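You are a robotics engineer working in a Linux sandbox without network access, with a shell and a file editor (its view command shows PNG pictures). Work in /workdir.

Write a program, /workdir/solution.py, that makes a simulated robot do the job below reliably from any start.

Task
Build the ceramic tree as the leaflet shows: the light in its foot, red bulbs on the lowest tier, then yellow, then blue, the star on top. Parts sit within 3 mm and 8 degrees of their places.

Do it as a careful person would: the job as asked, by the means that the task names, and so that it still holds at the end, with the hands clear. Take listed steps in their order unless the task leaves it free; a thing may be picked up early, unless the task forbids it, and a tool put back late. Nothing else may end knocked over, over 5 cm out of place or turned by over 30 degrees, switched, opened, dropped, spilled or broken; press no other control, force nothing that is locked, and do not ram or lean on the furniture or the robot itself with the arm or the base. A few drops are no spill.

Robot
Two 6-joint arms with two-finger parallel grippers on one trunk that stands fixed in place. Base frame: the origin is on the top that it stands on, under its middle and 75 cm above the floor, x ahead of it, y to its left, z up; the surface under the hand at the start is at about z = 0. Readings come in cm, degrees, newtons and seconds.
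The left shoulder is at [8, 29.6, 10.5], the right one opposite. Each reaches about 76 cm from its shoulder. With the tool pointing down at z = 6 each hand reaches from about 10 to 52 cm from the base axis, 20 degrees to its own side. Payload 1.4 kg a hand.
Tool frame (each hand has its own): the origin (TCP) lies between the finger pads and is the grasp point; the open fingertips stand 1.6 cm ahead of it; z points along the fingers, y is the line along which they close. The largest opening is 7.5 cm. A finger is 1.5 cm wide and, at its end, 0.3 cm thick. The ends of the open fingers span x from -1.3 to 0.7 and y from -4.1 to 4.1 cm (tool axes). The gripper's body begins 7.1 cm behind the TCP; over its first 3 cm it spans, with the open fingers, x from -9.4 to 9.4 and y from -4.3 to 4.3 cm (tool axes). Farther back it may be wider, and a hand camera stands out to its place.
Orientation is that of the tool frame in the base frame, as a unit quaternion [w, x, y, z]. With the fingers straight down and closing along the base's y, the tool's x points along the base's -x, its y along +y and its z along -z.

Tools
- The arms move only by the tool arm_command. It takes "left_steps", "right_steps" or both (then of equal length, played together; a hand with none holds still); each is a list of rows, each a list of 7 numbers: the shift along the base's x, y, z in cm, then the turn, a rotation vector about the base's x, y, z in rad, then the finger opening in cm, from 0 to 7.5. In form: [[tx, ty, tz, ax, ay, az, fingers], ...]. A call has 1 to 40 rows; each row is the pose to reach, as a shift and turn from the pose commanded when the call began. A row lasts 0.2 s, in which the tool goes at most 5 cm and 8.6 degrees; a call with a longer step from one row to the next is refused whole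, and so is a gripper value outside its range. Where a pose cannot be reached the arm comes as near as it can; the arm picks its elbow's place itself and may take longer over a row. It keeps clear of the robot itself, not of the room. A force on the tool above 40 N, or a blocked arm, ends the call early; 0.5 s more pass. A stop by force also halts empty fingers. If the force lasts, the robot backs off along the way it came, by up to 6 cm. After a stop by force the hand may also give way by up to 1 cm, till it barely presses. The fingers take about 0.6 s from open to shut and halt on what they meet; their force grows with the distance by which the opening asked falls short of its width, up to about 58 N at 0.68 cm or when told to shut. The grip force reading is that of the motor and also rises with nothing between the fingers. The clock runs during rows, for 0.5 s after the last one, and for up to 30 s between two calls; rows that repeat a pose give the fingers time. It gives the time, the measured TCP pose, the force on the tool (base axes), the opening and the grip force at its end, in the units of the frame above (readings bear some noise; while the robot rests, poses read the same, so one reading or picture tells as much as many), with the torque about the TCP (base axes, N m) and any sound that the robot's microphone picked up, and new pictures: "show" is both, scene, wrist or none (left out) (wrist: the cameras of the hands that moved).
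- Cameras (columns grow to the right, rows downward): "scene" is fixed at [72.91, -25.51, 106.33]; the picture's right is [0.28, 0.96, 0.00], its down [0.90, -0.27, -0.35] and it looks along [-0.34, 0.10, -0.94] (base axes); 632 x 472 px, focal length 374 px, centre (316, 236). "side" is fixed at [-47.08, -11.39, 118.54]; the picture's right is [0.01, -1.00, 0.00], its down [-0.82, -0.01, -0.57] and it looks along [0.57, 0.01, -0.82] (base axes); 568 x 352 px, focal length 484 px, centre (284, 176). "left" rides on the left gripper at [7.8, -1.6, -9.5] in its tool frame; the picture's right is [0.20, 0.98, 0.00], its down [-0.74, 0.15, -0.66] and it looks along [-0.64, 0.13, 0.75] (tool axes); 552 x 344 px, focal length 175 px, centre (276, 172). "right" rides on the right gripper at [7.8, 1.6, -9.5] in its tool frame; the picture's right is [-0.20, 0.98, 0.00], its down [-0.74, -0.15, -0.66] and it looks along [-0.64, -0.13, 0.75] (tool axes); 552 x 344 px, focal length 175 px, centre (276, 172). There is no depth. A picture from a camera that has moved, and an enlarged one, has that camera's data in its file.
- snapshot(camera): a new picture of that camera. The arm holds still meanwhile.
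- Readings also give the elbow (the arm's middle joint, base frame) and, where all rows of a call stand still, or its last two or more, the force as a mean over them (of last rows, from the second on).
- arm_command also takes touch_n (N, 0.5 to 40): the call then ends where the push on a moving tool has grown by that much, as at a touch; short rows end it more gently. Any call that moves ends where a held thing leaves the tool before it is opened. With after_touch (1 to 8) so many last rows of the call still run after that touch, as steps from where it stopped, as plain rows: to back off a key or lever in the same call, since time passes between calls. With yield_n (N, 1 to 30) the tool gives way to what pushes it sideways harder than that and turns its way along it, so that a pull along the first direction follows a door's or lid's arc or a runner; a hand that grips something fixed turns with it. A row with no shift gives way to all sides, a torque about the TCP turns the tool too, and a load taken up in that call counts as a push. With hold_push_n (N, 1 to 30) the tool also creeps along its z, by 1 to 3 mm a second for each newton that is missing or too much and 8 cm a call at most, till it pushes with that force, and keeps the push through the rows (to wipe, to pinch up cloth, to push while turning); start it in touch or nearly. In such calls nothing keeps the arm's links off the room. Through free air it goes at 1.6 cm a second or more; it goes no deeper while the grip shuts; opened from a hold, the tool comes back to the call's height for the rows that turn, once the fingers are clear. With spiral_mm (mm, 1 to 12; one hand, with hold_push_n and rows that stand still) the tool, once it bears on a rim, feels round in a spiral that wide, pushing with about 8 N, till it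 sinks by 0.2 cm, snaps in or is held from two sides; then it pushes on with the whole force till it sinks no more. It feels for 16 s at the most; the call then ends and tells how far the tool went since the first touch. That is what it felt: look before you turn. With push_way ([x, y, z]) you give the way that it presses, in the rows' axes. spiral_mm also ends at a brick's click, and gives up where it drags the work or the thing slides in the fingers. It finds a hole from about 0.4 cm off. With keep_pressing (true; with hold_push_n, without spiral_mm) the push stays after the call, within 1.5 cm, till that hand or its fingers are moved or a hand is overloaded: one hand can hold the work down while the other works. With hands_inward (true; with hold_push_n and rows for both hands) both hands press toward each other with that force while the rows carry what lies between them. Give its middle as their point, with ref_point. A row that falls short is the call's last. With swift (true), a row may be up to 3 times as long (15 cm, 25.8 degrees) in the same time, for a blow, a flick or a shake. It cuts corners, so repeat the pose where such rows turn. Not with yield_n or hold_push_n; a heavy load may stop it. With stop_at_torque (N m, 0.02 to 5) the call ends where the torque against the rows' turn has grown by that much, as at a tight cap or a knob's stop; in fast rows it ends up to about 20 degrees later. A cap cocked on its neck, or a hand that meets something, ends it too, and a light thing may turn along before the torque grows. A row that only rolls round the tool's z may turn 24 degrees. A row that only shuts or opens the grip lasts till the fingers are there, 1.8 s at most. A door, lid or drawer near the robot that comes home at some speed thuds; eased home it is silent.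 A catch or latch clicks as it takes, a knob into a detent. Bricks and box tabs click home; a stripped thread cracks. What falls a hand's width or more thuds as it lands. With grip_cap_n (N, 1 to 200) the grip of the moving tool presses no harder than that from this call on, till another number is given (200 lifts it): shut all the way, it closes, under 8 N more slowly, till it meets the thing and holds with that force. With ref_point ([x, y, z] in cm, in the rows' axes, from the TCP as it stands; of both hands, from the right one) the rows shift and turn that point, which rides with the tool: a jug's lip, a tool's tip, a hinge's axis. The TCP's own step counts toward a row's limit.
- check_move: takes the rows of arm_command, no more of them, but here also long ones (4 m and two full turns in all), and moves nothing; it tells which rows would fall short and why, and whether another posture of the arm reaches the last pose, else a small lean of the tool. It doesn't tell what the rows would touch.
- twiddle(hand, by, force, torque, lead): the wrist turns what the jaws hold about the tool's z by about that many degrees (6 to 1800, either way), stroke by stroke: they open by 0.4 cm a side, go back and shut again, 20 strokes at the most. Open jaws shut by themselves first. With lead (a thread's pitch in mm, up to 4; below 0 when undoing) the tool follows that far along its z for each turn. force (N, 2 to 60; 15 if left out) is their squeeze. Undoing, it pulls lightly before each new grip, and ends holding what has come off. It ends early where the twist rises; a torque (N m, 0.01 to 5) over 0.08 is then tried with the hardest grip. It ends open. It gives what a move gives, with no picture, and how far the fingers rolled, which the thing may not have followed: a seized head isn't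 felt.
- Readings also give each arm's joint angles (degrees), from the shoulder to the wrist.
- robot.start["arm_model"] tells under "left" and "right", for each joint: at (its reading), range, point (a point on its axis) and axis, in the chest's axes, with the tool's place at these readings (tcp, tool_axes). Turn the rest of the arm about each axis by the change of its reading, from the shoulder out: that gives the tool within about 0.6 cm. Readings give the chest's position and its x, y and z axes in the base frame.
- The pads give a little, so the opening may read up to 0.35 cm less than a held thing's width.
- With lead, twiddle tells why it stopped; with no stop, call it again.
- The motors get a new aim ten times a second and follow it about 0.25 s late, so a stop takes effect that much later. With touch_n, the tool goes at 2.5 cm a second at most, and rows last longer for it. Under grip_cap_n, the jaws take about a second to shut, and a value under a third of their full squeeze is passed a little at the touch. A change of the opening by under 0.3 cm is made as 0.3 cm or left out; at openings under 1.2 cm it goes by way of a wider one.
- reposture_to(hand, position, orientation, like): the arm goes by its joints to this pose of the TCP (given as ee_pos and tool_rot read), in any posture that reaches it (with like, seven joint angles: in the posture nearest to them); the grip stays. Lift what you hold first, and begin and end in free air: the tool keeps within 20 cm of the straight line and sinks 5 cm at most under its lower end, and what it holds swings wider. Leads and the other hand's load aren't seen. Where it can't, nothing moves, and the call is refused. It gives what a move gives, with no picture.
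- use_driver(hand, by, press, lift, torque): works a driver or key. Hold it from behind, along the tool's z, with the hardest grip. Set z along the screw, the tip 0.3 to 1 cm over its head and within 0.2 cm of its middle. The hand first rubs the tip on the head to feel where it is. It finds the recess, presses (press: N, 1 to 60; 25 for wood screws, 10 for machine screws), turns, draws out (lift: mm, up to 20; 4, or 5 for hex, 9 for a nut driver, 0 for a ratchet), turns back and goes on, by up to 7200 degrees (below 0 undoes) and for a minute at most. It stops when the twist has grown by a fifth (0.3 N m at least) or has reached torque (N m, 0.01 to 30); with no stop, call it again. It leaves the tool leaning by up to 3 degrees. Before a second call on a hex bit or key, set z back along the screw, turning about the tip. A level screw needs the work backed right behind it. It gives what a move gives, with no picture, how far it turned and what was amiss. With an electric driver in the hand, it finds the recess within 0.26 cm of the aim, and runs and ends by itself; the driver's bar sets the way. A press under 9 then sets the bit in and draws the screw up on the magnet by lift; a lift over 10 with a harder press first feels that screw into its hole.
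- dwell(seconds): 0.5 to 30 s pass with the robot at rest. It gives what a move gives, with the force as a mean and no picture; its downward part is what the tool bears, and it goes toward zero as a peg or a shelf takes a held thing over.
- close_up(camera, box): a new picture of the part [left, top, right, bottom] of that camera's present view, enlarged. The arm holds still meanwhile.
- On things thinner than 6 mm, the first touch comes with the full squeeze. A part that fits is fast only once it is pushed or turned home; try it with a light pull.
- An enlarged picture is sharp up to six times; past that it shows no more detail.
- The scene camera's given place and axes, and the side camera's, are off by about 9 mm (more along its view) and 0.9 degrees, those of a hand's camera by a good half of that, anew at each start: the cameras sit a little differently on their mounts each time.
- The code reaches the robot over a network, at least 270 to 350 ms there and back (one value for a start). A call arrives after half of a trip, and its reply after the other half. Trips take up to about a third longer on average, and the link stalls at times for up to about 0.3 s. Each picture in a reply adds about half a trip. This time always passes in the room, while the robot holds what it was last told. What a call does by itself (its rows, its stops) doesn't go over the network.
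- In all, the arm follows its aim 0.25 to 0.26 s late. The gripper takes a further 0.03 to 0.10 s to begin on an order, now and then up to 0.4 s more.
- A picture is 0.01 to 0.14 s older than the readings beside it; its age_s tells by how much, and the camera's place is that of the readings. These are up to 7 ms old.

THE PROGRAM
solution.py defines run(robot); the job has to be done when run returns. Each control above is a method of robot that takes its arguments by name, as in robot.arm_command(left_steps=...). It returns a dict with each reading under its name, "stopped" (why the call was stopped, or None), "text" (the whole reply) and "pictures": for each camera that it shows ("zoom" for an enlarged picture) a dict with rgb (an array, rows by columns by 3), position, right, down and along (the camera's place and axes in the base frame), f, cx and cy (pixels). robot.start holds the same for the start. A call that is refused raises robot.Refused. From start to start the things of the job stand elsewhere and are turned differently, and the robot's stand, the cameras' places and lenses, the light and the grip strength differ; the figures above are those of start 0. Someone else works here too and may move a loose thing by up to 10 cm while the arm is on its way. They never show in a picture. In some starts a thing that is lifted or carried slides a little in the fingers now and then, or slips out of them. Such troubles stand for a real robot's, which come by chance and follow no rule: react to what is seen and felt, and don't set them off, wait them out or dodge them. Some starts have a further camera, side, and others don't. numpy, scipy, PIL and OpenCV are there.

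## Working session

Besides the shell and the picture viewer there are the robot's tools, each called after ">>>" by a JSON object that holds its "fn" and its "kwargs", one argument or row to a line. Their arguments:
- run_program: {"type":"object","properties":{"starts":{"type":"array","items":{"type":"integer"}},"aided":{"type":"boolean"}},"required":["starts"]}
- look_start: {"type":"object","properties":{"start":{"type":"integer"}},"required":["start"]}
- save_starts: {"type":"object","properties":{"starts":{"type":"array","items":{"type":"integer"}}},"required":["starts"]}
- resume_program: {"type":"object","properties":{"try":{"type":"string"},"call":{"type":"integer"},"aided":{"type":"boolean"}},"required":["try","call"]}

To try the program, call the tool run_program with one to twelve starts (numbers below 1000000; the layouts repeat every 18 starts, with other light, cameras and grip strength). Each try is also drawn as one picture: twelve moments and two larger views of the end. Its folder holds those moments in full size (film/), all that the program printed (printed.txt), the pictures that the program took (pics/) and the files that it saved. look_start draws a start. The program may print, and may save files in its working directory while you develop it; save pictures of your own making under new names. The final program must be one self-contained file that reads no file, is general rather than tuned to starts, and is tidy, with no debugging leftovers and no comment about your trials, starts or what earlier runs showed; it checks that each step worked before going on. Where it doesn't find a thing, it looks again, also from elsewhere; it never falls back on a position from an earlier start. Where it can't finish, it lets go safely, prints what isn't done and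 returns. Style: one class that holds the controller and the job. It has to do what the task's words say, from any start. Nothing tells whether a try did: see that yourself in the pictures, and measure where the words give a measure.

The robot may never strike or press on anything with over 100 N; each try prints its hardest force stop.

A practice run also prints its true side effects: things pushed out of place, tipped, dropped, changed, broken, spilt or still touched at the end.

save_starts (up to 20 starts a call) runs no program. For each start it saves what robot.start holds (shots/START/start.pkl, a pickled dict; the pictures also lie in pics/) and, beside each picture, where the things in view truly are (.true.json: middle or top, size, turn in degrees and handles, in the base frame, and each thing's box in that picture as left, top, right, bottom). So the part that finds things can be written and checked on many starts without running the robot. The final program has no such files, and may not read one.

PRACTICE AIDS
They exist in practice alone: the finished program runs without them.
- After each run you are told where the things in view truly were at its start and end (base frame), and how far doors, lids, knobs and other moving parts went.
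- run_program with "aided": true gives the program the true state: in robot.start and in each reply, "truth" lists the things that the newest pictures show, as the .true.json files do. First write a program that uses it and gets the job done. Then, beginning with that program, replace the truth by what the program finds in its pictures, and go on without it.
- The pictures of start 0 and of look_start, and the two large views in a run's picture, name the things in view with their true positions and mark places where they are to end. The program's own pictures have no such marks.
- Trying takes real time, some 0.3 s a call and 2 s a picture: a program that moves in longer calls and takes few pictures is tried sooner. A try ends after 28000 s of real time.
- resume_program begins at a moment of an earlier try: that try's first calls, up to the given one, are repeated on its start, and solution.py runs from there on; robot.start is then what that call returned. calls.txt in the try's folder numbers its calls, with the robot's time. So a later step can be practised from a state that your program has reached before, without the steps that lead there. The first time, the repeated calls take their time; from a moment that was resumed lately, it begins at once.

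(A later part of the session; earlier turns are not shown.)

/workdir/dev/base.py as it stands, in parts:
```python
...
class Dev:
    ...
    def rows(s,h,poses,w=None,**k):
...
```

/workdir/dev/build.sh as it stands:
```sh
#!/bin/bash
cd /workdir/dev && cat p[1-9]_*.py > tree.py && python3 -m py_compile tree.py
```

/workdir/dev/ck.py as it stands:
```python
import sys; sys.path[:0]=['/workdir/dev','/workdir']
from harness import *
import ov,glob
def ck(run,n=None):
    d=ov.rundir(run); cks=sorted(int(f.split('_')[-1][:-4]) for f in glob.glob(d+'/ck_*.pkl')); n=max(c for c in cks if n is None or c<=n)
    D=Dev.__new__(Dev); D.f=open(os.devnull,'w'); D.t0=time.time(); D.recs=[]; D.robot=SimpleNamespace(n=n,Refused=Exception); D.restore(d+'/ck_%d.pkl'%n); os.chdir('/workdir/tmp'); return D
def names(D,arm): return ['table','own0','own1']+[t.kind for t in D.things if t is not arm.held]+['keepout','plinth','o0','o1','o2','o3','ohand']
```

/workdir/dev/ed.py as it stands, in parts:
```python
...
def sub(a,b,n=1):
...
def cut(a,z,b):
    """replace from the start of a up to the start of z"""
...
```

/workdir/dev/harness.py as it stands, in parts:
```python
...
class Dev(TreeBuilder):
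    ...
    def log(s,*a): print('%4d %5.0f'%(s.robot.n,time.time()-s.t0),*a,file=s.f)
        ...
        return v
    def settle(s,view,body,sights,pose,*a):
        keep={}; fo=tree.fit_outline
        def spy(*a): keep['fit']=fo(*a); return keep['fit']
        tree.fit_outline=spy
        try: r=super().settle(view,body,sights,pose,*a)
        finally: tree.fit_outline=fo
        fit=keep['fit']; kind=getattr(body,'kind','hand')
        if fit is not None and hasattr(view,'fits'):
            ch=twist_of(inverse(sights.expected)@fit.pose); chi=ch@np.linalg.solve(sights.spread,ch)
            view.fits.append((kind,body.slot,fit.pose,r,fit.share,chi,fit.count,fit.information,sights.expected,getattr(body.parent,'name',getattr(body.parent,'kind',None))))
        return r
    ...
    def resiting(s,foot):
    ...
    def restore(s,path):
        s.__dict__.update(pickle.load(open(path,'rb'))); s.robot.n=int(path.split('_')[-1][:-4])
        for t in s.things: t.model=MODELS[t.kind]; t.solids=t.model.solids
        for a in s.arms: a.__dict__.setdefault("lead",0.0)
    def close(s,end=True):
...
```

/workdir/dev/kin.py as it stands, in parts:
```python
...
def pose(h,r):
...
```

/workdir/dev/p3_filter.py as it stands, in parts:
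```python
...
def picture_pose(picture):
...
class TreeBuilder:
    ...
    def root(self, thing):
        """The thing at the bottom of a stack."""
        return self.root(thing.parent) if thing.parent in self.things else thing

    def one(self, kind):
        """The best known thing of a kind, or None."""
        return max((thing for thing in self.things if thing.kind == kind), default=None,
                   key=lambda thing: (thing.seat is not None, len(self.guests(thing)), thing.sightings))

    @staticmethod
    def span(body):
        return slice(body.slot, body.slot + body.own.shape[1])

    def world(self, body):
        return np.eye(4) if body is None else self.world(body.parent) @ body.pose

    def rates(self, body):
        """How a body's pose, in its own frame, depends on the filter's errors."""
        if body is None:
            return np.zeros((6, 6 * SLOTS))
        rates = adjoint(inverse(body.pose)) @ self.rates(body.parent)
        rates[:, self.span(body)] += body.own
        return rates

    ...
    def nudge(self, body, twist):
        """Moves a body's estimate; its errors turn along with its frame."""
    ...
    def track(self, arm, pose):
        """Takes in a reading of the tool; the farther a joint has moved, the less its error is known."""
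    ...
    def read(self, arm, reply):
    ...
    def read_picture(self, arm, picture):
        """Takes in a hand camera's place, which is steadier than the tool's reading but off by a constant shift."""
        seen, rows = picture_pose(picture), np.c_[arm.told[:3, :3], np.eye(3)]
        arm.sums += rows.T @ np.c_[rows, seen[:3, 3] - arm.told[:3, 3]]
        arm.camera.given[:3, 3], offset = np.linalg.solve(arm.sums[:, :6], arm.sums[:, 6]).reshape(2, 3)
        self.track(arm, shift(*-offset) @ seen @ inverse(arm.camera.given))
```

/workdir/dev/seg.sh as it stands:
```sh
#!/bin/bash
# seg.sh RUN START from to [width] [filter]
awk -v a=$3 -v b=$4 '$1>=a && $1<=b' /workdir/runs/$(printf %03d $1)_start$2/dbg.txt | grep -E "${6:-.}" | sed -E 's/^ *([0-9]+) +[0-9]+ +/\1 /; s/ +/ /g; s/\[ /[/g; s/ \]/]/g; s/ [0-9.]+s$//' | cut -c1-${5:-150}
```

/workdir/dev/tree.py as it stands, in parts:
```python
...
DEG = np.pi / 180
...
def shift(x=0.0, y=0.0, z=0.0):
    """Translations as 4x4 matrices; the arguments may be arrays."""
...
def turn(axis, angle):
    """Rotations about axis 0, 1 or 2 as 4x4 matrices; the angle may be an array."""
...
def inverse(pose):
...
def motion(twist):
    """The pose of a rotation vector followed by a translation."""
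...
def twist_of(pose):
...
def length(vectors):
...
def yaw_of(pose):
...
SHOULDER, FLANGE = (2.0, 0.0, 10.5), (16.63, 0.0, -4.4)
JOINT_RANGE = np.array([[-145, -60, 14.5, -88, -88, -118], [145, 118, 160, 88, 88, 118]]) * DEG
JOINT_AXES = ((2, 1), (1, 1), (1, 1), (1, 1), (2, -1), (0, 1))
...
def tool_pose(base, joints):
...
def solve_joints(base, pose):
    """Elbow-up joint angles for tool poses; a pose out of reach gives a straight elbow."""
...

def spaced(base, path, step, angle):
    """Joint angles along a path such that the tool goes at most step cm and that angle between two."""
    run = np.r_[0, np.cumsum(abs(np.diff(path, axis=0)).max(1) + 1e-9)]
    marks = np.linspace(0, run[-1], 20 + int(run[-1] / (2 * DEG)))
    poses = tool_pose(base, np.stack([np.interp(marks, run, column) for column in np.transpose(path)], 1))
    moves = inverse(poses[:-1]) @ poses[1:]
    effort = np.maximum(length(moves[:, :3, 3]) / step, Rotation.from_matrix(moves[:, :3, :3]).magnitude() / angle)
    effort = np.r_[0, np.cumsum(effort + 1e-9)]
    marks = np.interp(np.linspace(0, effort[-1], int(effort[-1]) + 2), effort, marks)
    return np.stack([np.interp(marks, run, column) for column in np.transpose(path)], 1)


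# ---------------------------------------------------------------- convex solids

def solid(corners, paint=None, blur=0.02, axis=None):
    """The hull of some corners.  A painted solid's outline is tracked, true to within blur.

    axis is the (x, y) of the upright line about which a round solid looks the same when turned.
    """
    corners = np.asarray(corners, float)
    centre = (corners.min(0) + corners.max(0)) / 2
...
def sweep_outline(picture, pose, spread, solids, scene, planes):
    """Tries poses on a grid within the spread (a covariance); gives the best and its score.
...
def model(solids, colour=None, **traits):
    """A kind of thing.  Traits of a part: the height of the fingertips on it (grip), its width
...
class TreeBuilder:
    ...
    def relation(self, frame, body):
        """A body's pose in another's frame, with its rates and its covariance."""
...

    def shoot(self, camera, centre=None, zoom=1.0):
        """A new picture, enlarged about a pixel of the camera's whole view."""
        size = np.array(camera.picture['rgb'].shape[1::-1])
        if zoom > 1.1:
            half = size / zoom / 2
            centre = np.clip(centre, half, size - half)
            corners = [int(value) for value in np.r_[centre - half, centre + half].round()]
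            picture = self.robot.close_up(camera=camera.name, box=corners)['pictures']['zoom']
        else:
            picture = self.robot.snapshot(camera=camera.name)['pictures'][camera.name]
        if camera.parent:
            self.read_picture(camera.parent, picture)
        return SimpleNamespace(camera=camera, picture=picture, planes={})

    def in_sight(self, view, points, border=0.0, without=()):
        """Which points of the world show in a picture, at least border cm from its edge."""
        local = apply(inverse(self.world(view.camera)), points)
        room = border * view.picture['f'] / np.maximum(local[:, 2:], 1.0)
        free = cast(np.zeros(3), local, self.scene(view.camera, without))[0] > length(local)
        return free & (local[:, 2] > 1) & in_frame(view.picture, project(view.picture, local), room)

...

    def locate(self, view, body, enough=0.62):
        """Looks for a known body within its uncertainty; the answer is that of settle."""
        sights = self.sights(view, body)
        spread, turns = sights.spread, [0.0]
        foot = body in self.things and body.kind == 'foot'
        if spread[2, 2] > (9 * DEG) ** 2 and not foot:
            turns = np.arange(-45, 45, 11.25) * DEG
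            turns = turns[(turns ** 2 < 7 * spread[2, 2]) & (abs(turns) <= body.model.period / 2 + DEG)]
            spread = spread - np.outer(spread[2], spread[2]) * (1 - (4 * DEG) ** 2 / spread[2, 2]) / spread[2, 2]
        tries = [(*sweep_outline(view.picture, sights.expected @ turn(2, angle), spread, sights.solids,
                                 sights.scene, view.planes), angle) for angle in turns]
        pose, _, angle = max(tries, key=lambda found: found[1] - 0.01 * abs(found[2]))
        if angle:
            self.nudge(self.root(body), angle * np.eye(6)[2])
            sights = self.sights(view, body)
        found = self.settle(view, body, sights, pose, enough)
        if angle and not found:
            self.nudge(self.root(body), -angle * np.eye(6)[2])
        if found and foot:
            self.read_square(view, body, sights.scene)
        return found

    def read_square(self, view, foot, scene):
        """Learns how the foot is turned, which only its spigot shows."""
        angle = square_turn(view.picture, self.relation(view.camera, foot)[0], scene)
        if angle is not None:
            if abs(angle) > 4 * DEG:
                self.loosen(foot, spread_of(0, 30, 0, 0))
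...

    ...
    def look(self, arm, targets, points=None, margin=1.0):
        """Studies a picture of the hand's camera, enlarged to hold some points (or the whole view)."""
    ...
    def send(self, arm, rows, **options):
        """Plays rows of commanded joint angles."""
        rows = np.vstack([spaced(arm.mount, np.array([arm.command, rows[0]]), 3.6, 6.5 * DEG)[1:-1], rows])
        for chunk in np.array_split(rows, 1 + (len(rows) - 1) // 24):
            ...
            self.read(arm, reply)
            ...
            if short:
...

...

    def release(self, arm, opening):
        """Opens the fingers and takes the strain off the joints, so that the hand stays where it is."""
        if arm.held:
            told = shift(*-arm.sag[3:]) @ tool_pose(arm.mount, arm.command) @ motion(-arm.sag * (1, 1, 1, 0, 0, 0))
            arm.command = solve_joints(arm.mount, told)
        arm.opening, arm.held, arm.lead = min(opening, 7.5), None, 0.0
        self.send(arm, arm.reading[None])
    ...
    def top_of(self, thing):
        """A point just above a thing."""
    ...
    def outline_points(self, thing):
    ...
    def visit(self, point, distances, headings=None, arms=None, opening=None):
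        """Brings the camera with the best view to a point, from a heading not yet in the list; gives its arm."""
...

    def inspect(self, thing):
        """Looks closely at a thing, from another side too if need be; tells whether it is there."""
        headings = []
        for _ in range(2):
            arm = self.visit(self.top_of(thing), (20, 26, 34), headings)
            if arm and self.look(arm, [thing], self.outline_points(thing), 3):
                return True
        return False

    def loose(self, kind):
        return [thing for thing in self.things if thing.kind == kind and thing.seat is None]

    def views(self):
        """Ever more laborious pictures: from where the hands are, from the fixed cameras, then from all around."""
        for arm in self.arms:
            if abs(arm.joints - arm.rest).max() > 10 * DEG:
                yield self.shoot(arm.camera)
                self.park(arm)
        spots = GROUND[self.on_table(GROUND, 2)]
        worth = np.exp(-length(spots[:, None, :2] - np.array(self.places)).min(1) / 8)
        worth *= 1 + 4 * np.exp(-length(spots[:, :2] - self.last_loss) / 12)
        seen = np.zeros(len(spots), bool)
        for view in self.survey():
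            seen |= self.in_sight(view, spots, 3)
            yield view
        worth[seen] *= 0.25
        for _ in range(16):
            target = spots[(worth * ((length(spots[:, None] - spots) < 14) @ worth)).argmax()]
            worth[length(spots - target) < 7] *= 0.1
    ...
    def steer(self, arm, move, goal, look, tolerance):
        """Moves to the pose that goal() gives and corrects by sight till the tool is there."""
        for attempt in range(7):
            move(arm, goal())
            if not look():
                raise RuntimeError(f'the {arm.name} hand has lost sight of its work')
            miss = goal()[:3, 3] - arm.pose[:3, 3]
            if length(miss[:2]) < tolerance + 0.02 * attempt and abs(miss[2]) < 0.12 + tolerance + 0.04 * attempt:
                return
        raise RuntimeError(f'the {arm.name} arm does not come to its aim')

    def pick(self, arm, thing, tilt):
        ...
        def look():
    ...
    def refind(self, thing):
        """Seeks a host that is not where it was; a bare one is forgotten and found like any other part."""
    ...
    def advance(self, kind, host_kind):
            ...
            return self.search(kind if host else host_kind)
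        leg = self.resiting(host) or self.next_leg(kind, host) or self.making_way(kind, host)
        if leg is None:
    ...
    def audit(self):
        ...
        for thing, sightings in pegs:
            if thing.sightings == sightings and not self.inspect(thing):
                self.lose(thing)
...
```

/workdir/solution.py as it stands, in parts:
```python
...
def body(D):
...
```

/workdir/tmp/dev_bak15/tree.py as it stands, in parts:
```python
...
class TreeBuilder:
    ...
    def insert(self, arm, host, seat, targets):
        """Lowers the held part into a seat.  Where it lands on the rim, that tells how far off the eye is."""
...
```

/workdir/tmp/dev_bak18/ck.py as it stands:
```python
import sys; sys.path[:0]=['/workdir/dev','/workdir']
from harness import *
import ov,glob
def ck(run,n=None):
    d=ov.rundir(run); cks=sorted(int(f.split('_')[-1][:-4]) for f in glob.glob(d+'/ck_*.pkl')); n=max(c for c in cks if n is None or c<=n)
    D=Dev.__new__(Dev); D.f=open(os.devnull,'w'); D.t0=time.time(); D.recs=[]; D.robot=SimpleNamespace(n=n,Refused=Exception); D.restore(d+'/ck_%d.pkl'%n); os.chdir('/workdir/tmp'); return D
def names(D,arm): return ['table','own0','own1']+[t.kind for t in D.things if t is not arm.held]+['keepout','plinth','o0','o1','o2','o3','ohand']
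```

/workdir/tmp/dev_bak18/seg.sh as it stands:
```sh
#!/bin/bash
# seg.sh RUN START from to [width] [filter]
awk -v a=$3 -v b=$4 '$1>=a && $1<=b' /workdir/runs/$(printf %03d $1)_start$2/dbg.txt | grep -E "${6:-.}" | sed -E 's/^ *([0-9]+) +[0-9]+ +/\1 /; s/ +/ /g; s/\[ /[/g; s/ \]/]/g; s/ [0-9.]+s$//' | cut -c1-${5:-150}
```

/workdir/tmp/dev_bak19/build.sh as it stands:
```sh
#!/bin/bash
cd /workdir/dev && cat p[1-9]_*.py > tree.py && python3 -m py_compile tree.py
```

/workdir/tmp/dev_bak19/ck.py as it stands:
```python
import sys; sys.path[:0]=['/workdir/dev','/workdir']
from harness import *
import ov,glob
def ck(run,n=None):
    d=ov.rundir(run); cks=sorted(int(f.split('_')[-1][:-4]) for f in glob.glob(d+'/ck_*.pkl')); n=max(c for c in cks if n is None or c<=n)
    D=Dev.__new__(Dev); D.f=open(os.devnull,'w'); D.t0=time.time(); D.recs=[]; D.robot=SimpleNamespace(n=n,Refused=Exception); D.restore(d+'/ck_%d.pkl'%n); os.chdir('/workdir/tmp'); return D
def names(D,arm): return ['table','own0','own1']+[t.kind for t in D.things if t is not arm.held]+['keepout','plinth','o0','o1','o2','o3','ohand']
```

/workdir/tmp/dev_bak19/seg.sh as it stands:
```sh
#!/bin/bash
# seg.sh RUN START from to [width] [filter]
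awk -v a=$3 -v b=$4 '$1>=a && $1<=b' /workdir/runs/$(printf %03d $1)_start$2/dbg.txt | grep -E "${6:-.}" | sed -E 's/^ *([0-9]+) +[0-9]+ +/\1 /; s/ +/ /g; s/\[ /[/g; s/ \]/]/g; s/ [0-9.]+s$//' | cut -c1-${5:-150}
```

```bash
cd /workdir; export OMP_NUM_THREADS=1 OPENBLAS_NUM_THREADS=1; bash dev/seg.sh 27 64 86 109 130 | grep -v "^[0-9]* pic scene" | head -40; cat > tmp/k2.py <<'E'
import sys; sys.path.insert(0,'/workdir/dev')
from ck import *
for run,n in (('27:60',37),('27:60',60),('27:60',103),('27:64',87),('27:64',106),('27:59',60),('27:56',36)):
    D=ck(run,n); f=D.one('foot'); print(run,D.robot.n,f.pose[:3,3],yaw_of(f.pose)/DEG%90,np.sqrt(D.relation(None,f)[2][2,2])/DEG,D.arms[1].errors[:6]/DEG)
E
python3 tmp/k2.py; grep -l . runs/027_start64/*.txt | head
```

```text
86 route left [8.5 5.4 14.6] [-83. -18. 116. 58. 4. 6.] miss [0.35 -0.01 -0.16]
87 pic left f174 !large:0.54/1 !medium:0.52/0 tip:0.76/1 light:0.95/1 red:0.93/0 foot:1.00/0 0.2s +foot[15.1 -9.9 -0.]
87 PLAN foot [15.1 -9.9 -0.] left tilt 15 cost 4.1 -> table [36. 40. 0.]
88 route left [15.1 -9.9 11.9] [-77. 28. 70. 70. 11. 42.] miss [-0.01 -0.11 0.04]
89 pic left f174 foot:0.93/3 large:0.74/1 medium:0.86/0 yellow:1.00/0
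90 slide [0.28 0.05 -4.8] miss [0.08 0.15 0.11] F [0. 0. 1.] w 6.12
91 pic left f349 foot:0.97/1 yellow:1.00/0
92 alight [0.04 -0.1 -1.48] miss [-0.2 -0.1 0.95] F [1. 0. 6.] w 6.16
93 pic left f332 foot:0.96/11 yellow:1.00/1
94 alight [0.05 0.09 -0.94] miss [-0.04 -0.08 0.89] F [1. 0. 10.] w 6.16
95 pic left f334 foot:0.95/0 yellow:1.00/0
96 alight [0.06 0.08 -0.91] miss [-0.07 -0.08 0.85] F [2. 0. 14.] w 6.19
97 pic left f332 foot:0.94/1 yellow:1.00/0
98 alight [0.08 0.1 -0.88] miss [-0.08 -0.09 0.85] F [2. 2. 16.] w 6.19
99 pic left f332 foot:0.94/0 yellow:1.00/0
100 alight [0.08 0.1 -0.87] miss [-0.05 -0.1 0.79] F [1. 1. 19.] w 6.19
101 pic left f332 foot:0.95/2 yellow:1.00/0
102 alight [0.08 0.11 -0.86] miss [-0.04 -0.1 0.78] F [1. 2. 21.] w 6.19
103 pic left f331 foot:0.96/1 yellow:1.00/0
104 alight [0.07 0.1 -0.86] miss [-0.02 -0.1 0.78] F [0. 3. 23.] w 6.23
105 pic left f332 foot:0.94/2 yellow:1.00/0
105 MISHAP advance RuntimeError the left arm does not come to its aim
106 slide [-0. 0. 4.] miss [0.3 0.06 -3.9] F [-1. 2. 3.] w 6.23
106 PLAN foot [15.1 -10. 0.] left tilt 15 cost 5.7 -> table [36. 40. 0.]
107 TEXT stopped in row 3 (left hand): the held thing left the tool; the commanded pose is now the measured one
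107 MISHAP advance RuntimeError the left arm was stopped: stopped in row 3 (left hand): the held thing left the tool; the commande
107 PLAN light [29.1 -3.1 0.] left tilt 15 cost 3.2 -> foot 0 [15.1 -10. 4.4]
108 route left [29.2 -2.7 8.6] [-55. 27. 80. 64. 12. 49.] miss [0.1 0.33 -0.3]
109 pic left f174 light:0.97/0 large:0.64/1 foot:0.98/0 medium:0.82/1 red:1.00/1 red:1.00/0 blue:1.00/0 blue:1.00/0
27:60 37 [51.69 -0.96 -0.01] 29.994138425168885 32.3082440636232 [ 0.72  0.44  0.19  4.06  0.88 -0.03]
27:60 60 [51.61 -1.   -0.02] 30.54797712097986 32.00337395667883 [ 0.67  0.84 -0.58  4.66  1.    0.02]
27:60 103 [52.16 -1.24 -0.  ] 89.14797956111393 32.042221666708755 [ 0.31  1.79 -3.01  6.13  0.96 -0.03]
27:64 87 [15.07 -9.88 -0.  ] 60.00002336343307 32.31098883762589 [ 0.26  0.6  -0.37 -1.11 -0.35  2.69]
27:64 106 [ 15.13 -10.     0.  ] 61.35161441836331 32.22428479839449 [ 0.26  0.54 -0.29 -1.13 -0.35  2.69]
27:59 38 [57.58  7.27 -0.  ] 59.99994400954029 32.307609819643936 [-0.23  0.91  0.63  2.66 -0.23  1.2 ]
27:56 36 [ 22.95 -30.63  -0.  ] 29.999986094591147 32.310988838567205 [ 0.2   1.17  0.38 -0.93  0.57 -1.76]
runs/027_start64/calls.txt
runs/027_start64/dbg.txt
runs/027_start64/printed.txt
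```

```bash
cd /workdir; bash dev/seg.sh 27 56 0 700 150 "PLAN|MISHAP|AUDIT|SEARCH|REL released" | grep -n -i -E "yellow|AUDIT|MISHAP|SEARCH" | head -30; bash dev/seg.sh 27 56 505 552 230 | grep -v route | head -24
```

```text
1:36 SEARCH ['blue bulb', 'red bulb']
18:219 PLAN yellow bulb [43.3 -19.6 -0.] right tilt 15 cost 3.1 -> medium tier 2 [31. -41.1 9.1]
20:244 PLAN yellow bulb [40.1 -22.3 -0.] right tilt 15 cost 3.4 -> medium tier 0 [41. -47. 9.1]
22:265 PLAN yellow bulb [15.7 12.7 0.] right tilt 22 cost 3.6 -> medium tier 1 [38.9 -39.1 9.1]
24:291 PLAN yellow bulb [33.3 -21.9 -0.] right tilt 15 cost 4.1 -> medium tier 3 [33.1 -49.1 9.1]
33:384 MISHAP advance RuntimeError the right arm falls short
35:385 MISHAP advance RuntimeError the right arm falls short
46:479 AUDIT
47:492 SEARCH yellow bulb
48:550 MISHAP advance LookupError no yellow bulb is to be seen
49:550 SEARCH yellow bulb
50:608 MISHAP advance LookupError no yellow bulb is to be seen
51:608 SEARCH yellow bulb
52:668 MISHAP advance LookupError no yellow bulb is to be seen
505 pic side f1237 large:0.92/0 medium:0.91/0 small:0.86/0 red:0.69/0 blue:0.69/0
506 pic side f1237 board:1.00/0
507 pic side f1237
509 pic right f174 large:0.78/1 foot:0.78/1 medium:0.62/1 !small:0.57/0 yellow:1.00/1 red:0.82/0 red:1.00/0
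512 pic left f174 !large:0.56/1 foot:1.00/2 !medium:0.24/0 !small:0.47/0
515 pic right f174 board:1.00/3
517 pic right f174 large:0.86/1 foot:1.00/0 medium:0.82/1 small:0.84/0 !tip:0.62/0 yellow:0.92/0 yellow:1.00/0 red:1.00/0 red:1.00/1
520 pic left f174 large:0.72/0 foot:0.90/0 medium:0.68/0 small:0.68/0 tip:0.83/0 star:0.72/0 board:1.00/1
524 pic right f174
527 pic right f174 large:0.85/1 foot:0.87/0 medium:0.72/1 red:0.91/0 red:0.93/1
529 pic right f174 !medium:0.17/0 red:0.70/2
531 pic right f174 large:0.77/0 !foot:0.57/0 yellow:1.00/0 red:1.00/0 board:1.00/4
533 pic right f174
536 pic left f174 large:0.62/3 foot:0.89/0 !medium:0.24/0 !small:0.58/0 tip:0.71/0 star:0.65/0 board:0.82/1
540 pic right f174
542 pic right f174 board:1.00/3
545 pic left f174 large:0.77/1 foot:0.94/1 !medium:0.14/0 small:0.63/2 tip:0.62/0 star:1.00/0 blue:0.62/0 red:0.71/1
548 pic right f174
550 pic right f174
550 MISHAP advance LookupError no yellow bulb is to be seen
550 SEARCH yellow bulb
551 pic right f174
```

```bash
cd /workdir; export OMP_NUM_THREADS=1 OPENBLAS_NUM_THREADS=1; bash dev/seg.sh 27 56 479 493 260; bash dev/seg.sh 27 56 219 315 150 "PLAN|REL released"; python3 dev/ov.py 27:56 3 552 482 483 486 489 -482 -486
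```

```text
479 pic right f571 star:0.95/1 tip:0.89/4 blue:0.95/1 blue:1.00/1
479 REL released [-0.03 0.01 -0.03] tilt [1.09 0.44] yaw -0.3 sd [0.11 0.04 0.09] host [35.97 -44.11 16.03] ht 0.1
479 AUDIT
480 route right [25. -46.2 41.4] [-39. -25. 75. 64. 1. 0.] miss [0.09 0.2 0.4]
481 pic scene f2593 large:0.80/0 !foot:0.18/4 !medium:0.44/1 !small:0.57/1 blue:0.76/0 blue:0.69/0 red:0.80/0 yellow:0.92/1 blue:1.00/0
482 pic side f1934 large:0.81/0 medium:0.86/0 small:0.84/0 red:0.76/0 blue:0.75/0 blue:1.00/0 yellow:1.00/0
483 route right [30.8 -42.4 31.9] [-24. -19. 85. 66. 4. 4.] miss [-0.05 -0.2 -0.36]
484 pic right f567 star:0.93/1 tip:0.95/1 blue:1.00/0 blue:1.00/1
485 route right [35.2 -37.7 22.4] [2. -11. 101. 62. 42. 50.] miss [0.14 0.1 0.07]
486 pic right f699 small:0.70/2 tip:0.91/4 blue:1.00/6 yellow:1.00/1 blue:1.00/0 blue:1.00/2
487 route right [35.1 -37.9 22.2] [1. -11. 101. 62. 42. 50.] miss [-0.03 -0.1 -0.11]
488 pic right f699 small:0.77/6 tip:0.91/1 blue:1.00/5 yellow:1.00/2 blue:1.00/0 blue:1.00/2
489 route right [29. -41. 21.7] [-25. -13. 96. 72. 3. 5.] miss [0.06 0.07 0.08]
490 pic right f699 yellow:1.00/2 large:0.89/1 medium:0.89/2 small:0.98/1 blue:1.00/1 yellow:1.00/0 red:1.00/1 red:0.82/0 red:1.00/0 yellow:1.00/0
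491 route right [29.4 -51.7 20.1] [-51. -4. 95. 64. -27. -45.] miss [0.15 -0.16 0.08]
492 pic right f699 red:1.00/1 large:0.89/0 medium:0.86/0 small:0.75/2 blue:1.00/3 yellow:1.00/0
492 SEARCH yellow bulb
493 pic right f174 large:0.69/0 medium:0.71/1 small:0.78/1 tip:0.77/0 star:1.00/0 yellow:1.00/0 blue:0.93/0 blue:1.00/0 red:1.00/0 yellow:1.00/0
219 REL released [0.02 -0.01 -0.02] tilt [0.01 0.11] yaw -0.1 sd [0.07 0.04 0.1] host [35.97 -44.02 3.98] ht 0.2
219 PLAN yellow bulb [43.3 -19.6 -0.] right tilt 15 cost 3.1 -> medium tier 2 [31. -41.1 9.1]
244 REL released [0.06 -0.03 0.04] tilt [-0.69 0.38] yaw 0.0 sd [0.09 0.04 0.17] host [36.02 -44.07 8.39] ht 0.1
244 PLAN yellow bulb [40.1 -22.3 -0.] right tilt 15 cost 3.4 -> medium tier 0 [41. -47. 9.1]
265 REL released [0. -0.05 -0.03] tilt [-0.41 0.13] yaw 0.0 sd [0.1 0.05 0.17] host [36.01 -44.07 8.4] ht 0.1
265 PLAN yellow bulb [15.7 12.7 0.] right tilt 22 cost 3.6 -> medium tier 1 [38.9 -39.1 9.1]
291 REL released [0. 0.07 -0.05] tilt [-0.55 0.06] yaw -0.0 sd [0.1 0.04 0.15] host [36.02 -44.08 8.4] ht 0.2
291 PLAN yellow bulb [33.3 -21.9 -0.] right tilt 15 cost 4.1 -> medium tier 3 [33.1 -49.1 9.1]
310 REL released [0.06 -0.01 -0.03] tilt [-0.41 0.21] yaw 0.0 sd [0.1 0.04 0.17] host [36.03 -44.08 8.39] ht 0.1
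310 PLAN small tier [5.9 9.6 -0.] right tilt 30 cost 3.5 -> medium tier 0 [36. -44.1 12.4]Traceback (most recent call last):
  File "/workdir/dev/ov.py", line 22, in <module>
    R=load(sys.argv[1]); mont([draw(R[abs(int(n))],plain=int(n)<0) for n in sys.argv[4:]],'/workdir/tmp/m.png',int(sys.argv[2]),int(sys.argv[3]))
                                    ~^^^^^^^^^^^^^
KeyError: 483
```

View /workdir/tmp/m.png

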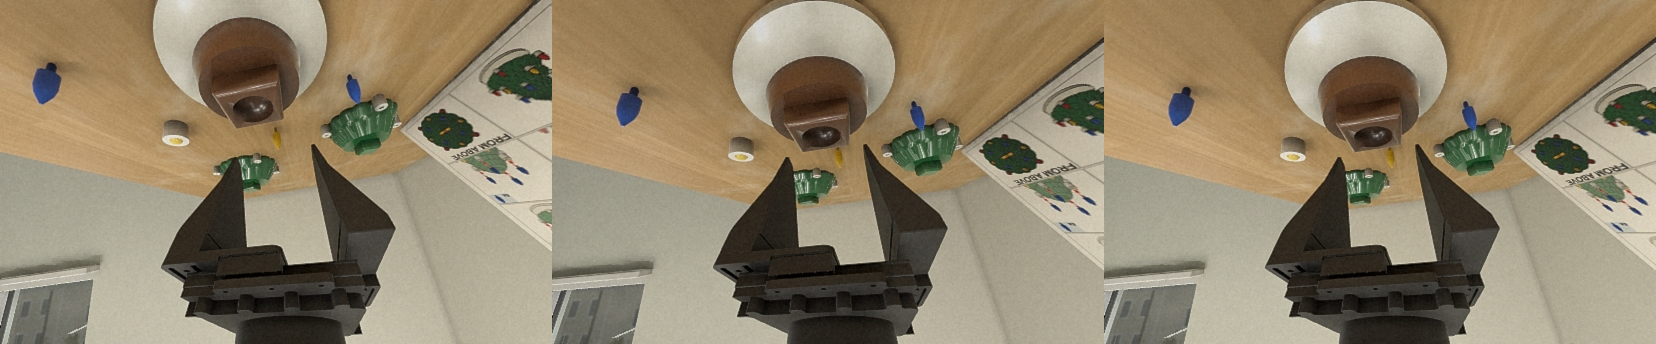

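```bash
cd /workdir; bash dev/seg.sh 27 64 300 530 170 "PLAN|MISHAP|AUDIT|SEARCH|REL released|MAKEWAY" | head -50; python3 dev/mis.py 27 54 57 63 67 59| cut -c1-700
```

```text
304 REL released [0. 0.05 0.] tilt [-0.19 -0.04] yaw -0.0 sd [0.09 0.04 0.18] host [15.11 -10.02 8.42] ht 0.1
304 PLAN yellow bulb [20. 13.1 -0.] right tilt 22 cost 3.8 -> medium tier 2 [9.8 -12.4 9.1]
327 REL released [-0. -0.02 0.01] tilt [-0.51 0.38] yaw 0.0 sd [0.1 0.04 0.13] host [15.12 -10.01 8.42] ht 0.1
327 PLAN yellow bulb [47.5 26.5 0.6] left tilt -82 cost 18.1 -> table None [35.5 49.7 0.6]
345 REL released [0. 0.01 -0.01] tilt [0.31 -0.3] yaw 0.0 sd [0.13 0.14 0.26] host [0. 0. 0.] ht 0.0
345 PLAN yellow bulb [35.5 49.7 0.6] left tilt 60 cost 7.6 -> medium tier 3 [17.5 -15.3 9.1]
364 MISHAP advance RuntimeError the left hand has lost sight of its work
365 PLAN yellow bulb [17.7 -15.3 15.] left tilt 99 cost 3.0 -> medium tier 3 [17.5 -15.3 9.1]
381 MISHAP advance RuntimeError the left hand has lost sight of its work
382 PLAN yellow bulb [17.8 -15.1 14.4] left tilt 99 cost 12.7 -> board None [37.6 8.4 0.7]
412 REL released [0. 0.04 -0.33] tilt [-0.57 0.41] yaw -0.0 sd [0.14 0.07 0.11] host [33.44 24.06 0.04] ht 0.1
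412 PLAN yellow bulb [37.6 8.5 0.6] right tilt 38 cost 7.9 -> medium tier 3 [17.5 -15.3 9.1]
417 MISHAP advance RuntimeError the yellow bulb is not where it was
417 PLAN yellow bulb [36.3 9.5 2.3] left tilt 90 cost 18.7 -> table None [35.1 45.6 0.6]
436 REL released [0.02 -0.02 0.] tilt [0.04 0.2] yaw -0.0 sd [0.14 0.12 0.14] host [0. 0. 0.] ht 0.0
436 PLAN yellow bulb [35.1 45.6 0.6] left tilt 60 cost 7.7 -> medium tier 3 [17.5 -15.3 9.1]
468 MISHAP advance RuntimeError a pose is out of the left arm's reach
469 PLAN yellow bulb [17.2 -15.7 14.8] left tilt 99 cost 2.2 -> medium tier 3 [17.5 -15.3 9.1]
486 REL released [-0.18 -0.46 -0.31] tilt [-1.14 1.52] yaw 0.0 sd [0.12 0.05 0.14] host [15.17 -9.95 8.42] ht 0.2
486 MISHAP advance RuntimeError the yellow bulb does not sit right
486 PLAN yellow bulb [17.3 -15.7 8.8] left tilt 38 cost 11.2 -> medium tier 3 [17.4 -15.3 9.1]
490 MISHAP advance RuntimeError the yellow bulb is not where it was
490 SEARCH yellow bulb
500 PLAN yellow bulb [23.8 -24.8 0.6] right tilt -90 cost 19.3 -> table None [40.9 -34.4 0.6]
504 MISHAP advance RuntimeError the yellow bulb is not where it was
505 SEARCH yellow bulb
514 PLAN yellow bulb [23.7 -24.8 0.6] right tilt -90 cost 19.3 -> table None [40.9 -34.4 0.6]
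518 MISHAP advance RuntimeError the yellow bulb is not where it was
519 SEARCH yellow bulb
54(L0) n=502 287:right arm falls short+ | 288:relay yellow+
57(L3) n=483 254:relay yellow
59(L5) n=231 38:relay foot | 68:relay foot | 73:foot not where it was | 108:right hand lost sight of work | 122:slide right arm was stopped: stopped in row 1 (right hand) | 142:slide right arm was stopped: stopped in row 6 (right hand) | 163:right arm was stopped: stopped in row 3 (right hand) | 174:right arm was stopped: stopped in row 1 (right hand)+ | 179:a pose out of right arm's reach | 191:right arm was stopped: stopped in row 1 (right hand) | 200:right hand lost sight of work | 210:right arm was stopped: stopped in row 1 (right hand) | 211:recover right arm was stopped: stopped in row 4 (right hand) | 219:right hand lost sight of work | 229:right arm was stopped: stopped in row 7 (rig
63(L9) n=623 87:explore LookupError no light to be seen | 440:relay blue | 464:blue bulb not where it was | 508:right hand not see work+ | 512:relay blue
67(L13) n=715 101:explore LookupError no medium tier to be seen | 221:right arm falls short+ | 243:left arm falls short | 243:relay red | 494:relay blue+ | 504:relay blue | 553:blue bulb not go into place | 554:relay blue | 589:blue bulb not stayed in place
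```

```bash
cd /workdir; export OMP_NUM_THREADS=1 OPENBLAS_NUM_THREADS=1; bash dev/seg.sh 27 64 356 365 150;  bash dev/seg.sh 27 64 478 487 150; bash dev/seg.sh 27 64 500 505 150; python3 dev/ov.py 27:64 3 552 364 381 482 486 502 503
```

```text
356 slide [0. 0. 6.] miss [-0.11 -0.19 -0.48] F [0. 0. 0.] w 1.05
357 pic left f699 !yellow:0.57/0 !yellow:0.57/0 !yellow:0.59/0
359 route left [18.3 -14.7 17.3] [-60. 32. 64. 69. 59. 72.] miss [0.05 -0.05 0.34]
360 pic left f262 medium:0.87/1 !yellow:0.57/0 !yellow:0.62/0 yellow:0.67/0 yellow:1.00/1
361 alight [-0.16 -0.11 -3.75] miss [0.06 -0.01 -0.39] F [2. -1. 2.] w 1.05
362 pic left f588 medium:0.71/1 yellow:0.64/0 yellow:1.00/0
363 alight [-0.11 -0.11 0.49] miss [0.07 -0.03 -0.02] F [1. -0. -0.] w 1.05
364 pic left f542 medium:0.69/0 !yellow:0.62/0 !yellow:0.50/0 !yellow:0.54/0
364 MISHAP advance RuntimeError the left hand has lost sight of its work
365 slide [0. 0. 4.] miss [0.16 0.07 0.38] F [-0. 1. -0.] w 1.05
365 PLAN yellow bulb [17.7 -15.3 15.] left tilt 99 cost 3.0 -> medium tier 3 [17.5 -15.3 9.1]
478 pic left f497 medium:0.87/1 yellow:0.71/0 yellow:0.94/1 blue:1.00/1
479 alight [0.01 0. -0.82] miss [-0.01 -0.07 -0.35] F [0. -3. 2.] w 1.05
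480 pic left f551 medium:0.85/2 yellow:0.67/0 yellow:0.93/1 blue:1.00/1
481 alight [0.02 0.09 0.44] miss [-0.04 0. -0.16] F [0. -1. 0.] w 1.05
482 pic left f542 medium:0.89/1 yellow:0.68/0 yellow:0.94/1 blue:1.00/1
482 REL aligned [-0.03 -0.02 1.34] tilt [-0.11 -0.16] yaw -0.3 sd [0.13 0.03 0.1] host [15.14 -9.98 8.42] ht 0.2
483 slide [0. -0. -1.54] miss [-0.03 0.03 0.39] F [-1. -1. 1.] w 1.05
483 REL down [-0.04 -0.03 0.2] tilt [-0.55 0.31] yaw 0.1 sd [0.15 0.09 0.14] host [15.14 -9.98 8.42] ht 0.2
484 release -> 1.75 [0.01 -0.07 -0.58]
485 slide [-0. -0. 4.08] miss [0.06 -0.04 -0.35] F [-0. -1. -0.] w 1.75
486 pic left f699 !yellow:0.61/8 yellow:0.64/2 medium:0.77/12
486 REL released [-0.18 -0.46 -0.31] tilt [-1.14 1.52] yaw 0.0 sd [0.12 0.05 0.14] host [15.17 -9.95 8.42] ht 0.2
486 MISHAP advance RuntimeError the yellow bulb does not sit right
486 PLAN yellow bulb [17.3 -15.7 8.8] left tilt 38 cost 11.2 -> medium tier 3 [17.4 -15.3 9.1]
487 route left [16.9 -15.5 17.5] [-80. 20. 74. 50. -16. -24.] miss [-0.11 -0.13 -0.36]
500 pic side f1089 medium:0.85/0 yellow:0.92/1 0.1s +yellow[23.8 -24.8 0.6]
500 PLAN yellow bulb [23.8 -24.8 0.6] right tilt -90 cost 19.3 -> table None [40.9 -34.4 0.6]
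501 route right [20.4 -24.6 7.3] [14. -14. 129. 66. -1. 19.] miss [-0.04 -0.11 -0.21]
502 pic right f174 !yellow:0.00/0 !yellow:0.07/1 !large:0.49/0 !medium:0.43/1 !red:0.61/2 blue:1.00/1
503 pic right f699 !yellow:0.02/3 !yellow:0.05/4
504 pic right f174 !large:0.54/1 !medium:0.42/1 !red:0.61/1 blue:0.94/0
504 MISHAP advance RuntimeError the yellow bulb is not where it was
505 slide [-0. -0. 4.] miss [0.03 -0. 0.1] F [0. -0. -0.] w 2.76
505 SEARCH yellow bulb
```

View /workdir/tmp/m.png

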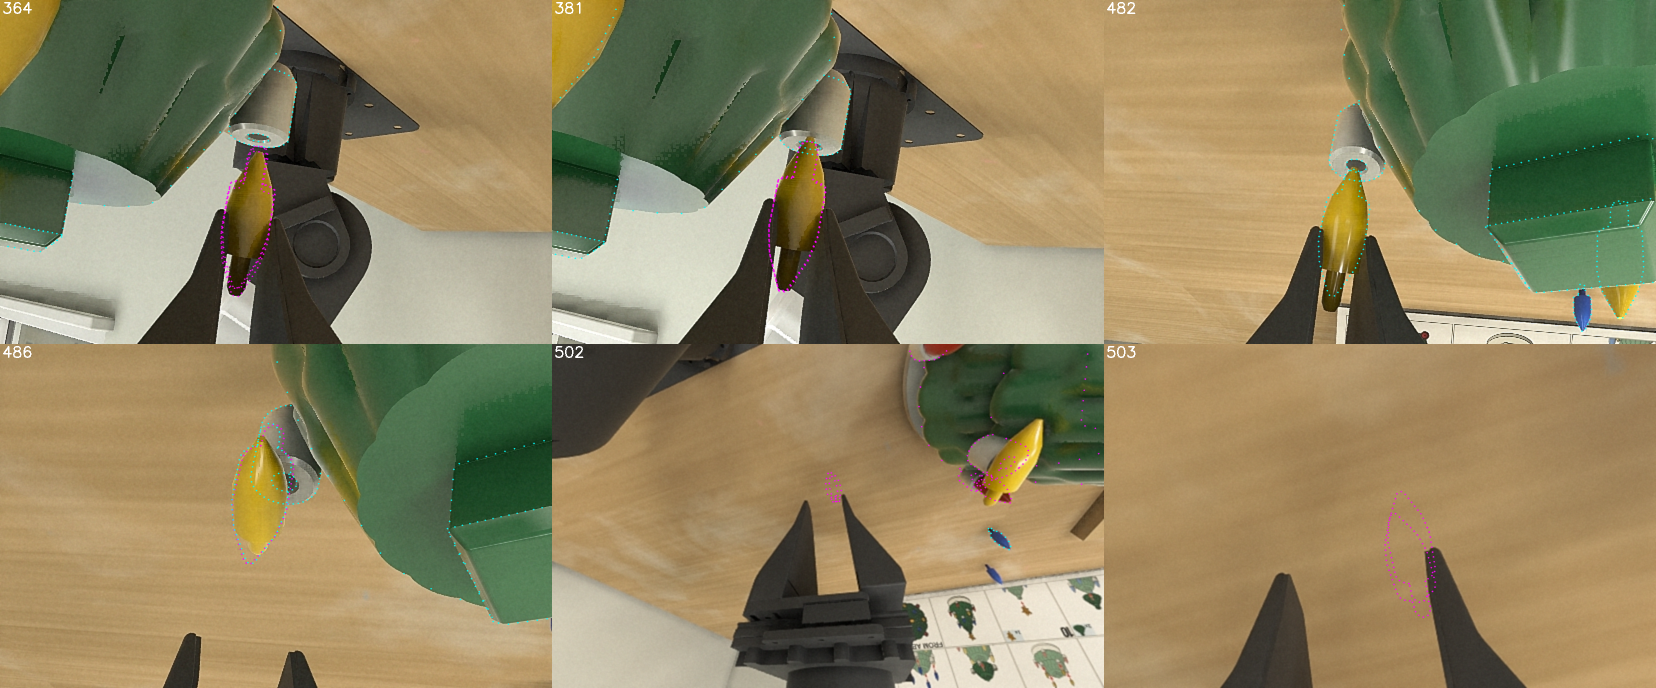

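```bash
cd /workdir; cp -r dev tmp/dev_bak20; cd dev; python3 - <<'E'
from ed import *
sub("[[-145, -60, 14.5, -88, -88, -118]","[[-145, -60, 27, -88, -88, -118]")
cut("def spaced(base, path, step, angle):","# ---------------------------------------------------------------- convex solids",'''def spaced(base, path, step, angle):
    """Joint angles along a path such that the tool goes at most step cm and that angle between two.

    Long steps are eased in and out, and a nearly straight elbow slows them, lest the arm sway.
    """
    run = np.r_[0, np.cumsum(abs(np.diff(path, axis=0)).max(1) + 1e-9)]
    marks = np.linspace(0, run[-1], 20 + int(run[-1] / (2 * DEG)))
    joints = np.stack([np.interp(marks, run, column) for column in np.transpose(path)], 1)
    poses = tool_pose(base, joints)
    moves = inverse(poses[:-1]) @ poses[1:]
    effort = np.max([length(moves[:, :3, 3]) / step, Rotation.from_matrix(moves[:, :3, :3]).magnitude() / angle,
                     abs(np.diff(joints[:, 2])) / (step * min(2.5 * DEG, 0.06 * joints[:, 2].min()))], 0)
    effort, ramp = np.r_[0, np.cumsum(effort + 1e-9)], max(step / 1.2, 1)
    counts = 1 + np.arange(int(effort[-1] + ramp))
    pace = np.r_[0, np.cumsum(np.minimum(np.minimum(counts, counts[::-1]), ramp))]
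    marks = np.interp(pace / pace[-1] * effort[-1], effort, marks)
    return np.stack([np.interp(marks, run, column) for column in np.transpose(path)], 1)


''')
sub("spaced(arm.mount, np.array([arm.command, rows[0]]), 3.6, 6.5 * DEG)[1:-1]","spaced(arm.mount, np.array([arm.command, rows[0]]), 1.2, 6.5 * DEG)[1:-1]")
# steady pictures
cut("    def shoot(self, camera, centre=None, zoom=1.0):","    def in_sight(",'''    def snap(self, camera, centre, zoom):
        if zoom < 1.1:
            return self.robot.snapshot(camera=camera.name)['pictures'][camera.name]
        size = np.array(camera.picture['rgb'].shape[1::-1])
        half = size / zoom / 2
        centre = np.clip(centre, half, size - half)
        corners = [int(value) for value in np.r_[centre - half, centre + half].round()]
        return self.robot.close_up(camera=camera.name, box=corners)['pictures']['zoom']

    def shoot(self, camera, centre=None, zoom=1.0):
        """A new picture, enlarged about a pixel of the camera's whole view; a swaying arm is waited for."""
        arm, picture = camera.parent, self.snap(camera, centre, zoom)
        if arm:
            for _ in range(3):
                sway = twist_of(inverse(shift(*arm.offset) @ arm.told @ camera.given) @ picture_pose(picture))
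                if length(sway[:3]) < 0.35 * DEG and length(sway[3:]) < 0.25:
                    break
                self.read(arm, self.robot.dwell(seconds=0.6))
                picture = self.snap(camera, centre, zoom)
            self.read_picture(arm, picture)
        return SimpleNamespace(camera=camera, picture=picture, planes={})

''')
sub("""        arm.camera.given[:3, 3], offset = np.linalg.solve(arm.sums[:, :6], arm.sums[:, 6]).reshape(2, 3)
        self.track(arm, shift(*-offset) @ seen""","""        arm.camera.given[:3, 3], arm.offset = np.linalg.solve(arm.sums[:, :6], arm.sums[:, 6]).reshape(2, 3)
        self.track(arm, shift(*-arm.offset) @ seen""")
# relax
sub('''        if arm.held:
            told = shift(*-arm.sag[3:]) @ tool_pose(arm.mount, arm.command) @ motion(-arm.sag * (1, 1, 1, 0, 0, 0))
            arm.command = solve_joints(arm.mount, told)
        arm.opening''','''        if arm.held:
            self.relax(arm)
        arm.opening''')
sub('''    def release(self, arm, opening):''','''    @staticmethod
    def relax(arm):
        """Stops allowing for what the moves have fallen short by, once the cause of that is gone."""
        told = shift(*-arm.sag[3:]) @ tool_pose(arm.mount, arm.command) @ motion(-arm.sag * (1, 1, 1, 0, 0, 0))
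        arm.command, arm.sag = solve_joints(arm.mount, told), np.zeros(6)

    def release(self, arm, opening):''')
sub('''        for attempt in range(7):
            move(arm, goal())
''','''        for attempt in range(7):
            if length(twist_of(inverse(arm.pose) @ goal())[:3]) > 40 * DEG:
                break
            move(arm, goal())
''')
sub('''                return
        raise RuntimeError(f'the {arm.name} arm does not come to its aim')''','''                return
        self.relax(arm)
        raise RuntimeError(f'the {arm.name} arm does not come to its aim')''')
# polarity
cut("    def locate(self, view, body, enough=0.62):","    def read_square(",'''    def locate(self, view, body, enough=0.62):
        """Looks for a known body within its uncertainty; the answer is that of settle.

        A lying bulb is also tried end for end, since from afar its ends look alike.
        """
        sights, kind = self.sights(view, body), body.kind if body in self.things else 'hand'
        spread, changes = sights.spread, [np.eye(4)]
        if kind.endswith('bulb') and body.parent is None and body.pose[2, 2] < 0.5:
            changes.append(shift(z=body.model.height) @ turn(0, np.pi))
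        elif spread[2, 2] > (9 * DEG) ** 2 and kind not in ('foot', 'hand'):
            turns = np.arange(-45, 45, 11.25) * DEG
            changes = turn(2, turns[(turns ** 2 < 7 * spread[2, 2]) & (abs(turns) <= body.model.period / 2 + DEG)])
            spread = spread - np.outer(spread[2], spread[2]) * (1 - (4 * DEG) ** 2 / spread[2, 2]) / spread[2, 2]
        tries = [(*sweep_outline(view.picture, sights.expected @ change, spread, sights.solids, sights.scene,
                                 view.planes), change) for change in changes]
        pose, _, change = max(tries, key=lambda found: found[1] - 0.01 * length(twist_of(found[2])[:3]))
        if twist_of(change).any():
            self.nudge(self.root(body), twist_of(change))
            sights = self.sights(view, body)
        found = self.settle(view, body, sights, pose, enough)
        if twist_of(change).any() and not found:
            self.nudge(self.root(body), twist_of(inverse(change)))
        if found and kind == 'foot':
            self.read_square(view, body, sights.scene)
        return found

''')
# inspect
cut("    def inspect(self, thing):","    def loose(self, kind):",'''    def inspect(self, thing):
        """Looks closely at a thing, from another side too if need be.

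        True where it is there, False where it plainly isn't, None where its place stays hidden.
        """
        headings, verdict = [], None
        for _ in range(2):
            arm = self.visit(self.top_of(thing), (20, 26, 34), headings)
            if arm and self.look(arm, [thing], self.outline_points(thing), 3):
                return True
            if arm and self.in_sight(SimpleNamespace(camera=arm.camera, picture=arm.camera.picture),
                                     self.outline_points(thing), 0, [thing]).mean() > 0.5:
                verdict = False
        return verdict

    def square_up(self, foot):
        """Looks down on the foot, from one side after another, till it is known how it is turned."""
        headings = []
        while self.relation(None, foot)[2][2, 2] > (4 * DEG) ** 2 and len(headings) < 4:
            arm = self.visit(self.top_of(foot), (20, 26, 34), headings)
            if arm is None:
                return
            if not self.look(arm, [foot]):
                self.refind(foot)
                raise RuntimeError('the foot is not where it was')
            self.look(arm, [foot], self.outline_points(foot), 0)

''')
sub("if thing.sightings == sightings and not self.inspect(thing):","if thing.sightings == sightings and self.inspect(thing) is False:")
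sub('''        leg = self.resiting(host) or''','''        if host_kind == 'foot' and not any(arm.held for arm in self.arms):
            self.square_up(host)
        leg = self.resiting(host) or''')
E
grep -n "arm.offset\|offset" p3_filter.py; python3 - <<'E'
import re
s=open('/workdir/dev/harness.py').read()
s=s.replace('''        for a in s.arms: a.__dict__.setdefault("lead",0.0)''','''        for a in s.arms: a.__dict__.setdefault("lead",0.0); a.offset=np.linalg.solve(a.sums[:,:6],a.sums[:,6])[3:]''')
s=s.replace('''    def settle(s,view''','''    def snap(s,camera,*a):
        p=super().snap(camera,*a); arm=camera.parent
        if arm:
            sw=twist_of(inverse(shift(*arm.offset)@arm.told@camera.given)@picture_pose(p)); a,b=length(sw[:3])/DEG,length(sw[3:])
            if a>0.25 or b>0.15: s.log('  SWAY %.2f deg %.2f cm'%(a,b))
        return p
    def read_square(s,view,foot,scene):
        b=yaw_of(s.world(foot)); sd=np.sqrt(s.relation(None,foot)[2][2,2]); super().read_square(view,foot,scene); d=yaw_of(s.world(foot))-b
        if abs(d)>2*DEG or sd>4*DEG: s.log('  square %.1f -> %.1f sd %.1f'%(b/DEG,(b+d)/DEG,np.sqrt(s.relation(None,foot)[2][2,2])/DEG))
    def settle(s,view''',1)
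open('/workdir/dev/harness.py','w').write(s)
E
bash build.sh; cat ../dev/replay.py | head -30
```

```text
178:    def measure(self, frame, body, offset, noise):
181:        self.absorb(rates, spread, spread @ np.linalg.solve(spread + noise, offset), np.linalg.inv(noise))
221:        arm.camera.given[:3, 3], arm.offset = np.linalg.solve(arm.sums[:, :6], arm.sums[:, 6]).reshape(2, 3)
222:        self.track(arm, shift(*-arm.offset) @ seen @ inverse(arm.camera.given))
"""replay.py RUN:START [first last] : runs the present estimator over a recorded try"""
import sys; sys.path[:0]=['/workdir/dev','/workdir']
from harness import *
import harness,ov,re,glob
class Rep(Dev):
    def __init__(s,run,first=0,log=None):
        s.dir=ov.rundir(run); s.R=ov.load(run); s.f=log or open(os.devnull,'w'); s.t0=time.time(); s.recs=[]; s.robot=SimpleNamespace(n=0); s.samples=[]; s.keep=False
        cks=sorted(int(f.split('_')[-1][:-4]) for f in glob.glob(s.dir+'/ck_*.pkl')); s.first=min(c for c in cks if c>=first)
        s.restore(s.dir+'/ck_%d.pkl'%s.first)
        for t in s.things:
            if t.kind=='tip' and '015' in s.dir: s.loosen(t,spread_of(0,12,0,0))
        for b in s.arms+s.cameras+s.things:
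            d=dict(b.__dict__); b.__dict__.clear(); b.identity=object(); b.__dict__.update({k:v for k,v in d.items() if k!='identity'})
    def settle(s,view,body,sights,pose):
        r=super().settle(view,body,sights,pose)
        if r and s.keep and hasattr(body,'kind'): view.hits.append((body,sights))
        return r
    def play(s,last=1e9,out=print):
        thing=arm=host=None; line=''; state='pick'; s.rows=[]
        for l in open(s.dir+'/dbg.txt'):
            w=l.split()
            if len(w)<3 or not w[0].isdigit(): continue
            n=int(w[0]); s.robot.n=n
            if n<s.first or n>last or (n==s.first and w[2]!='PLAN'): continue
            if w[2]=='PLAN':
                out(line[:250]); m=re.search(r'PLAN (.*?) \[(.*?)\] (\w+) tilt (\S+).*-> (.*?) (\d|None) ',l); arm=s.arms[m[3]=='right']; p=np.array(m[2].split(),float)
                line='%d %s %s t%s:'%(n,m[1][:6],m[3][0],m[4]); host=s.one(m[5]); num=int(m[6]) if m[6]!='None' else None
                if arm.held is None: thing=min(s.loose(m[1]),key=lambda t:length(t.pose[:3,3]-p)); state='pick'
            elif w[2]=='pic':
                rec=s.R[n]; cam=[c for c in s.cameras if c.name==rec['cam']][0]
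```

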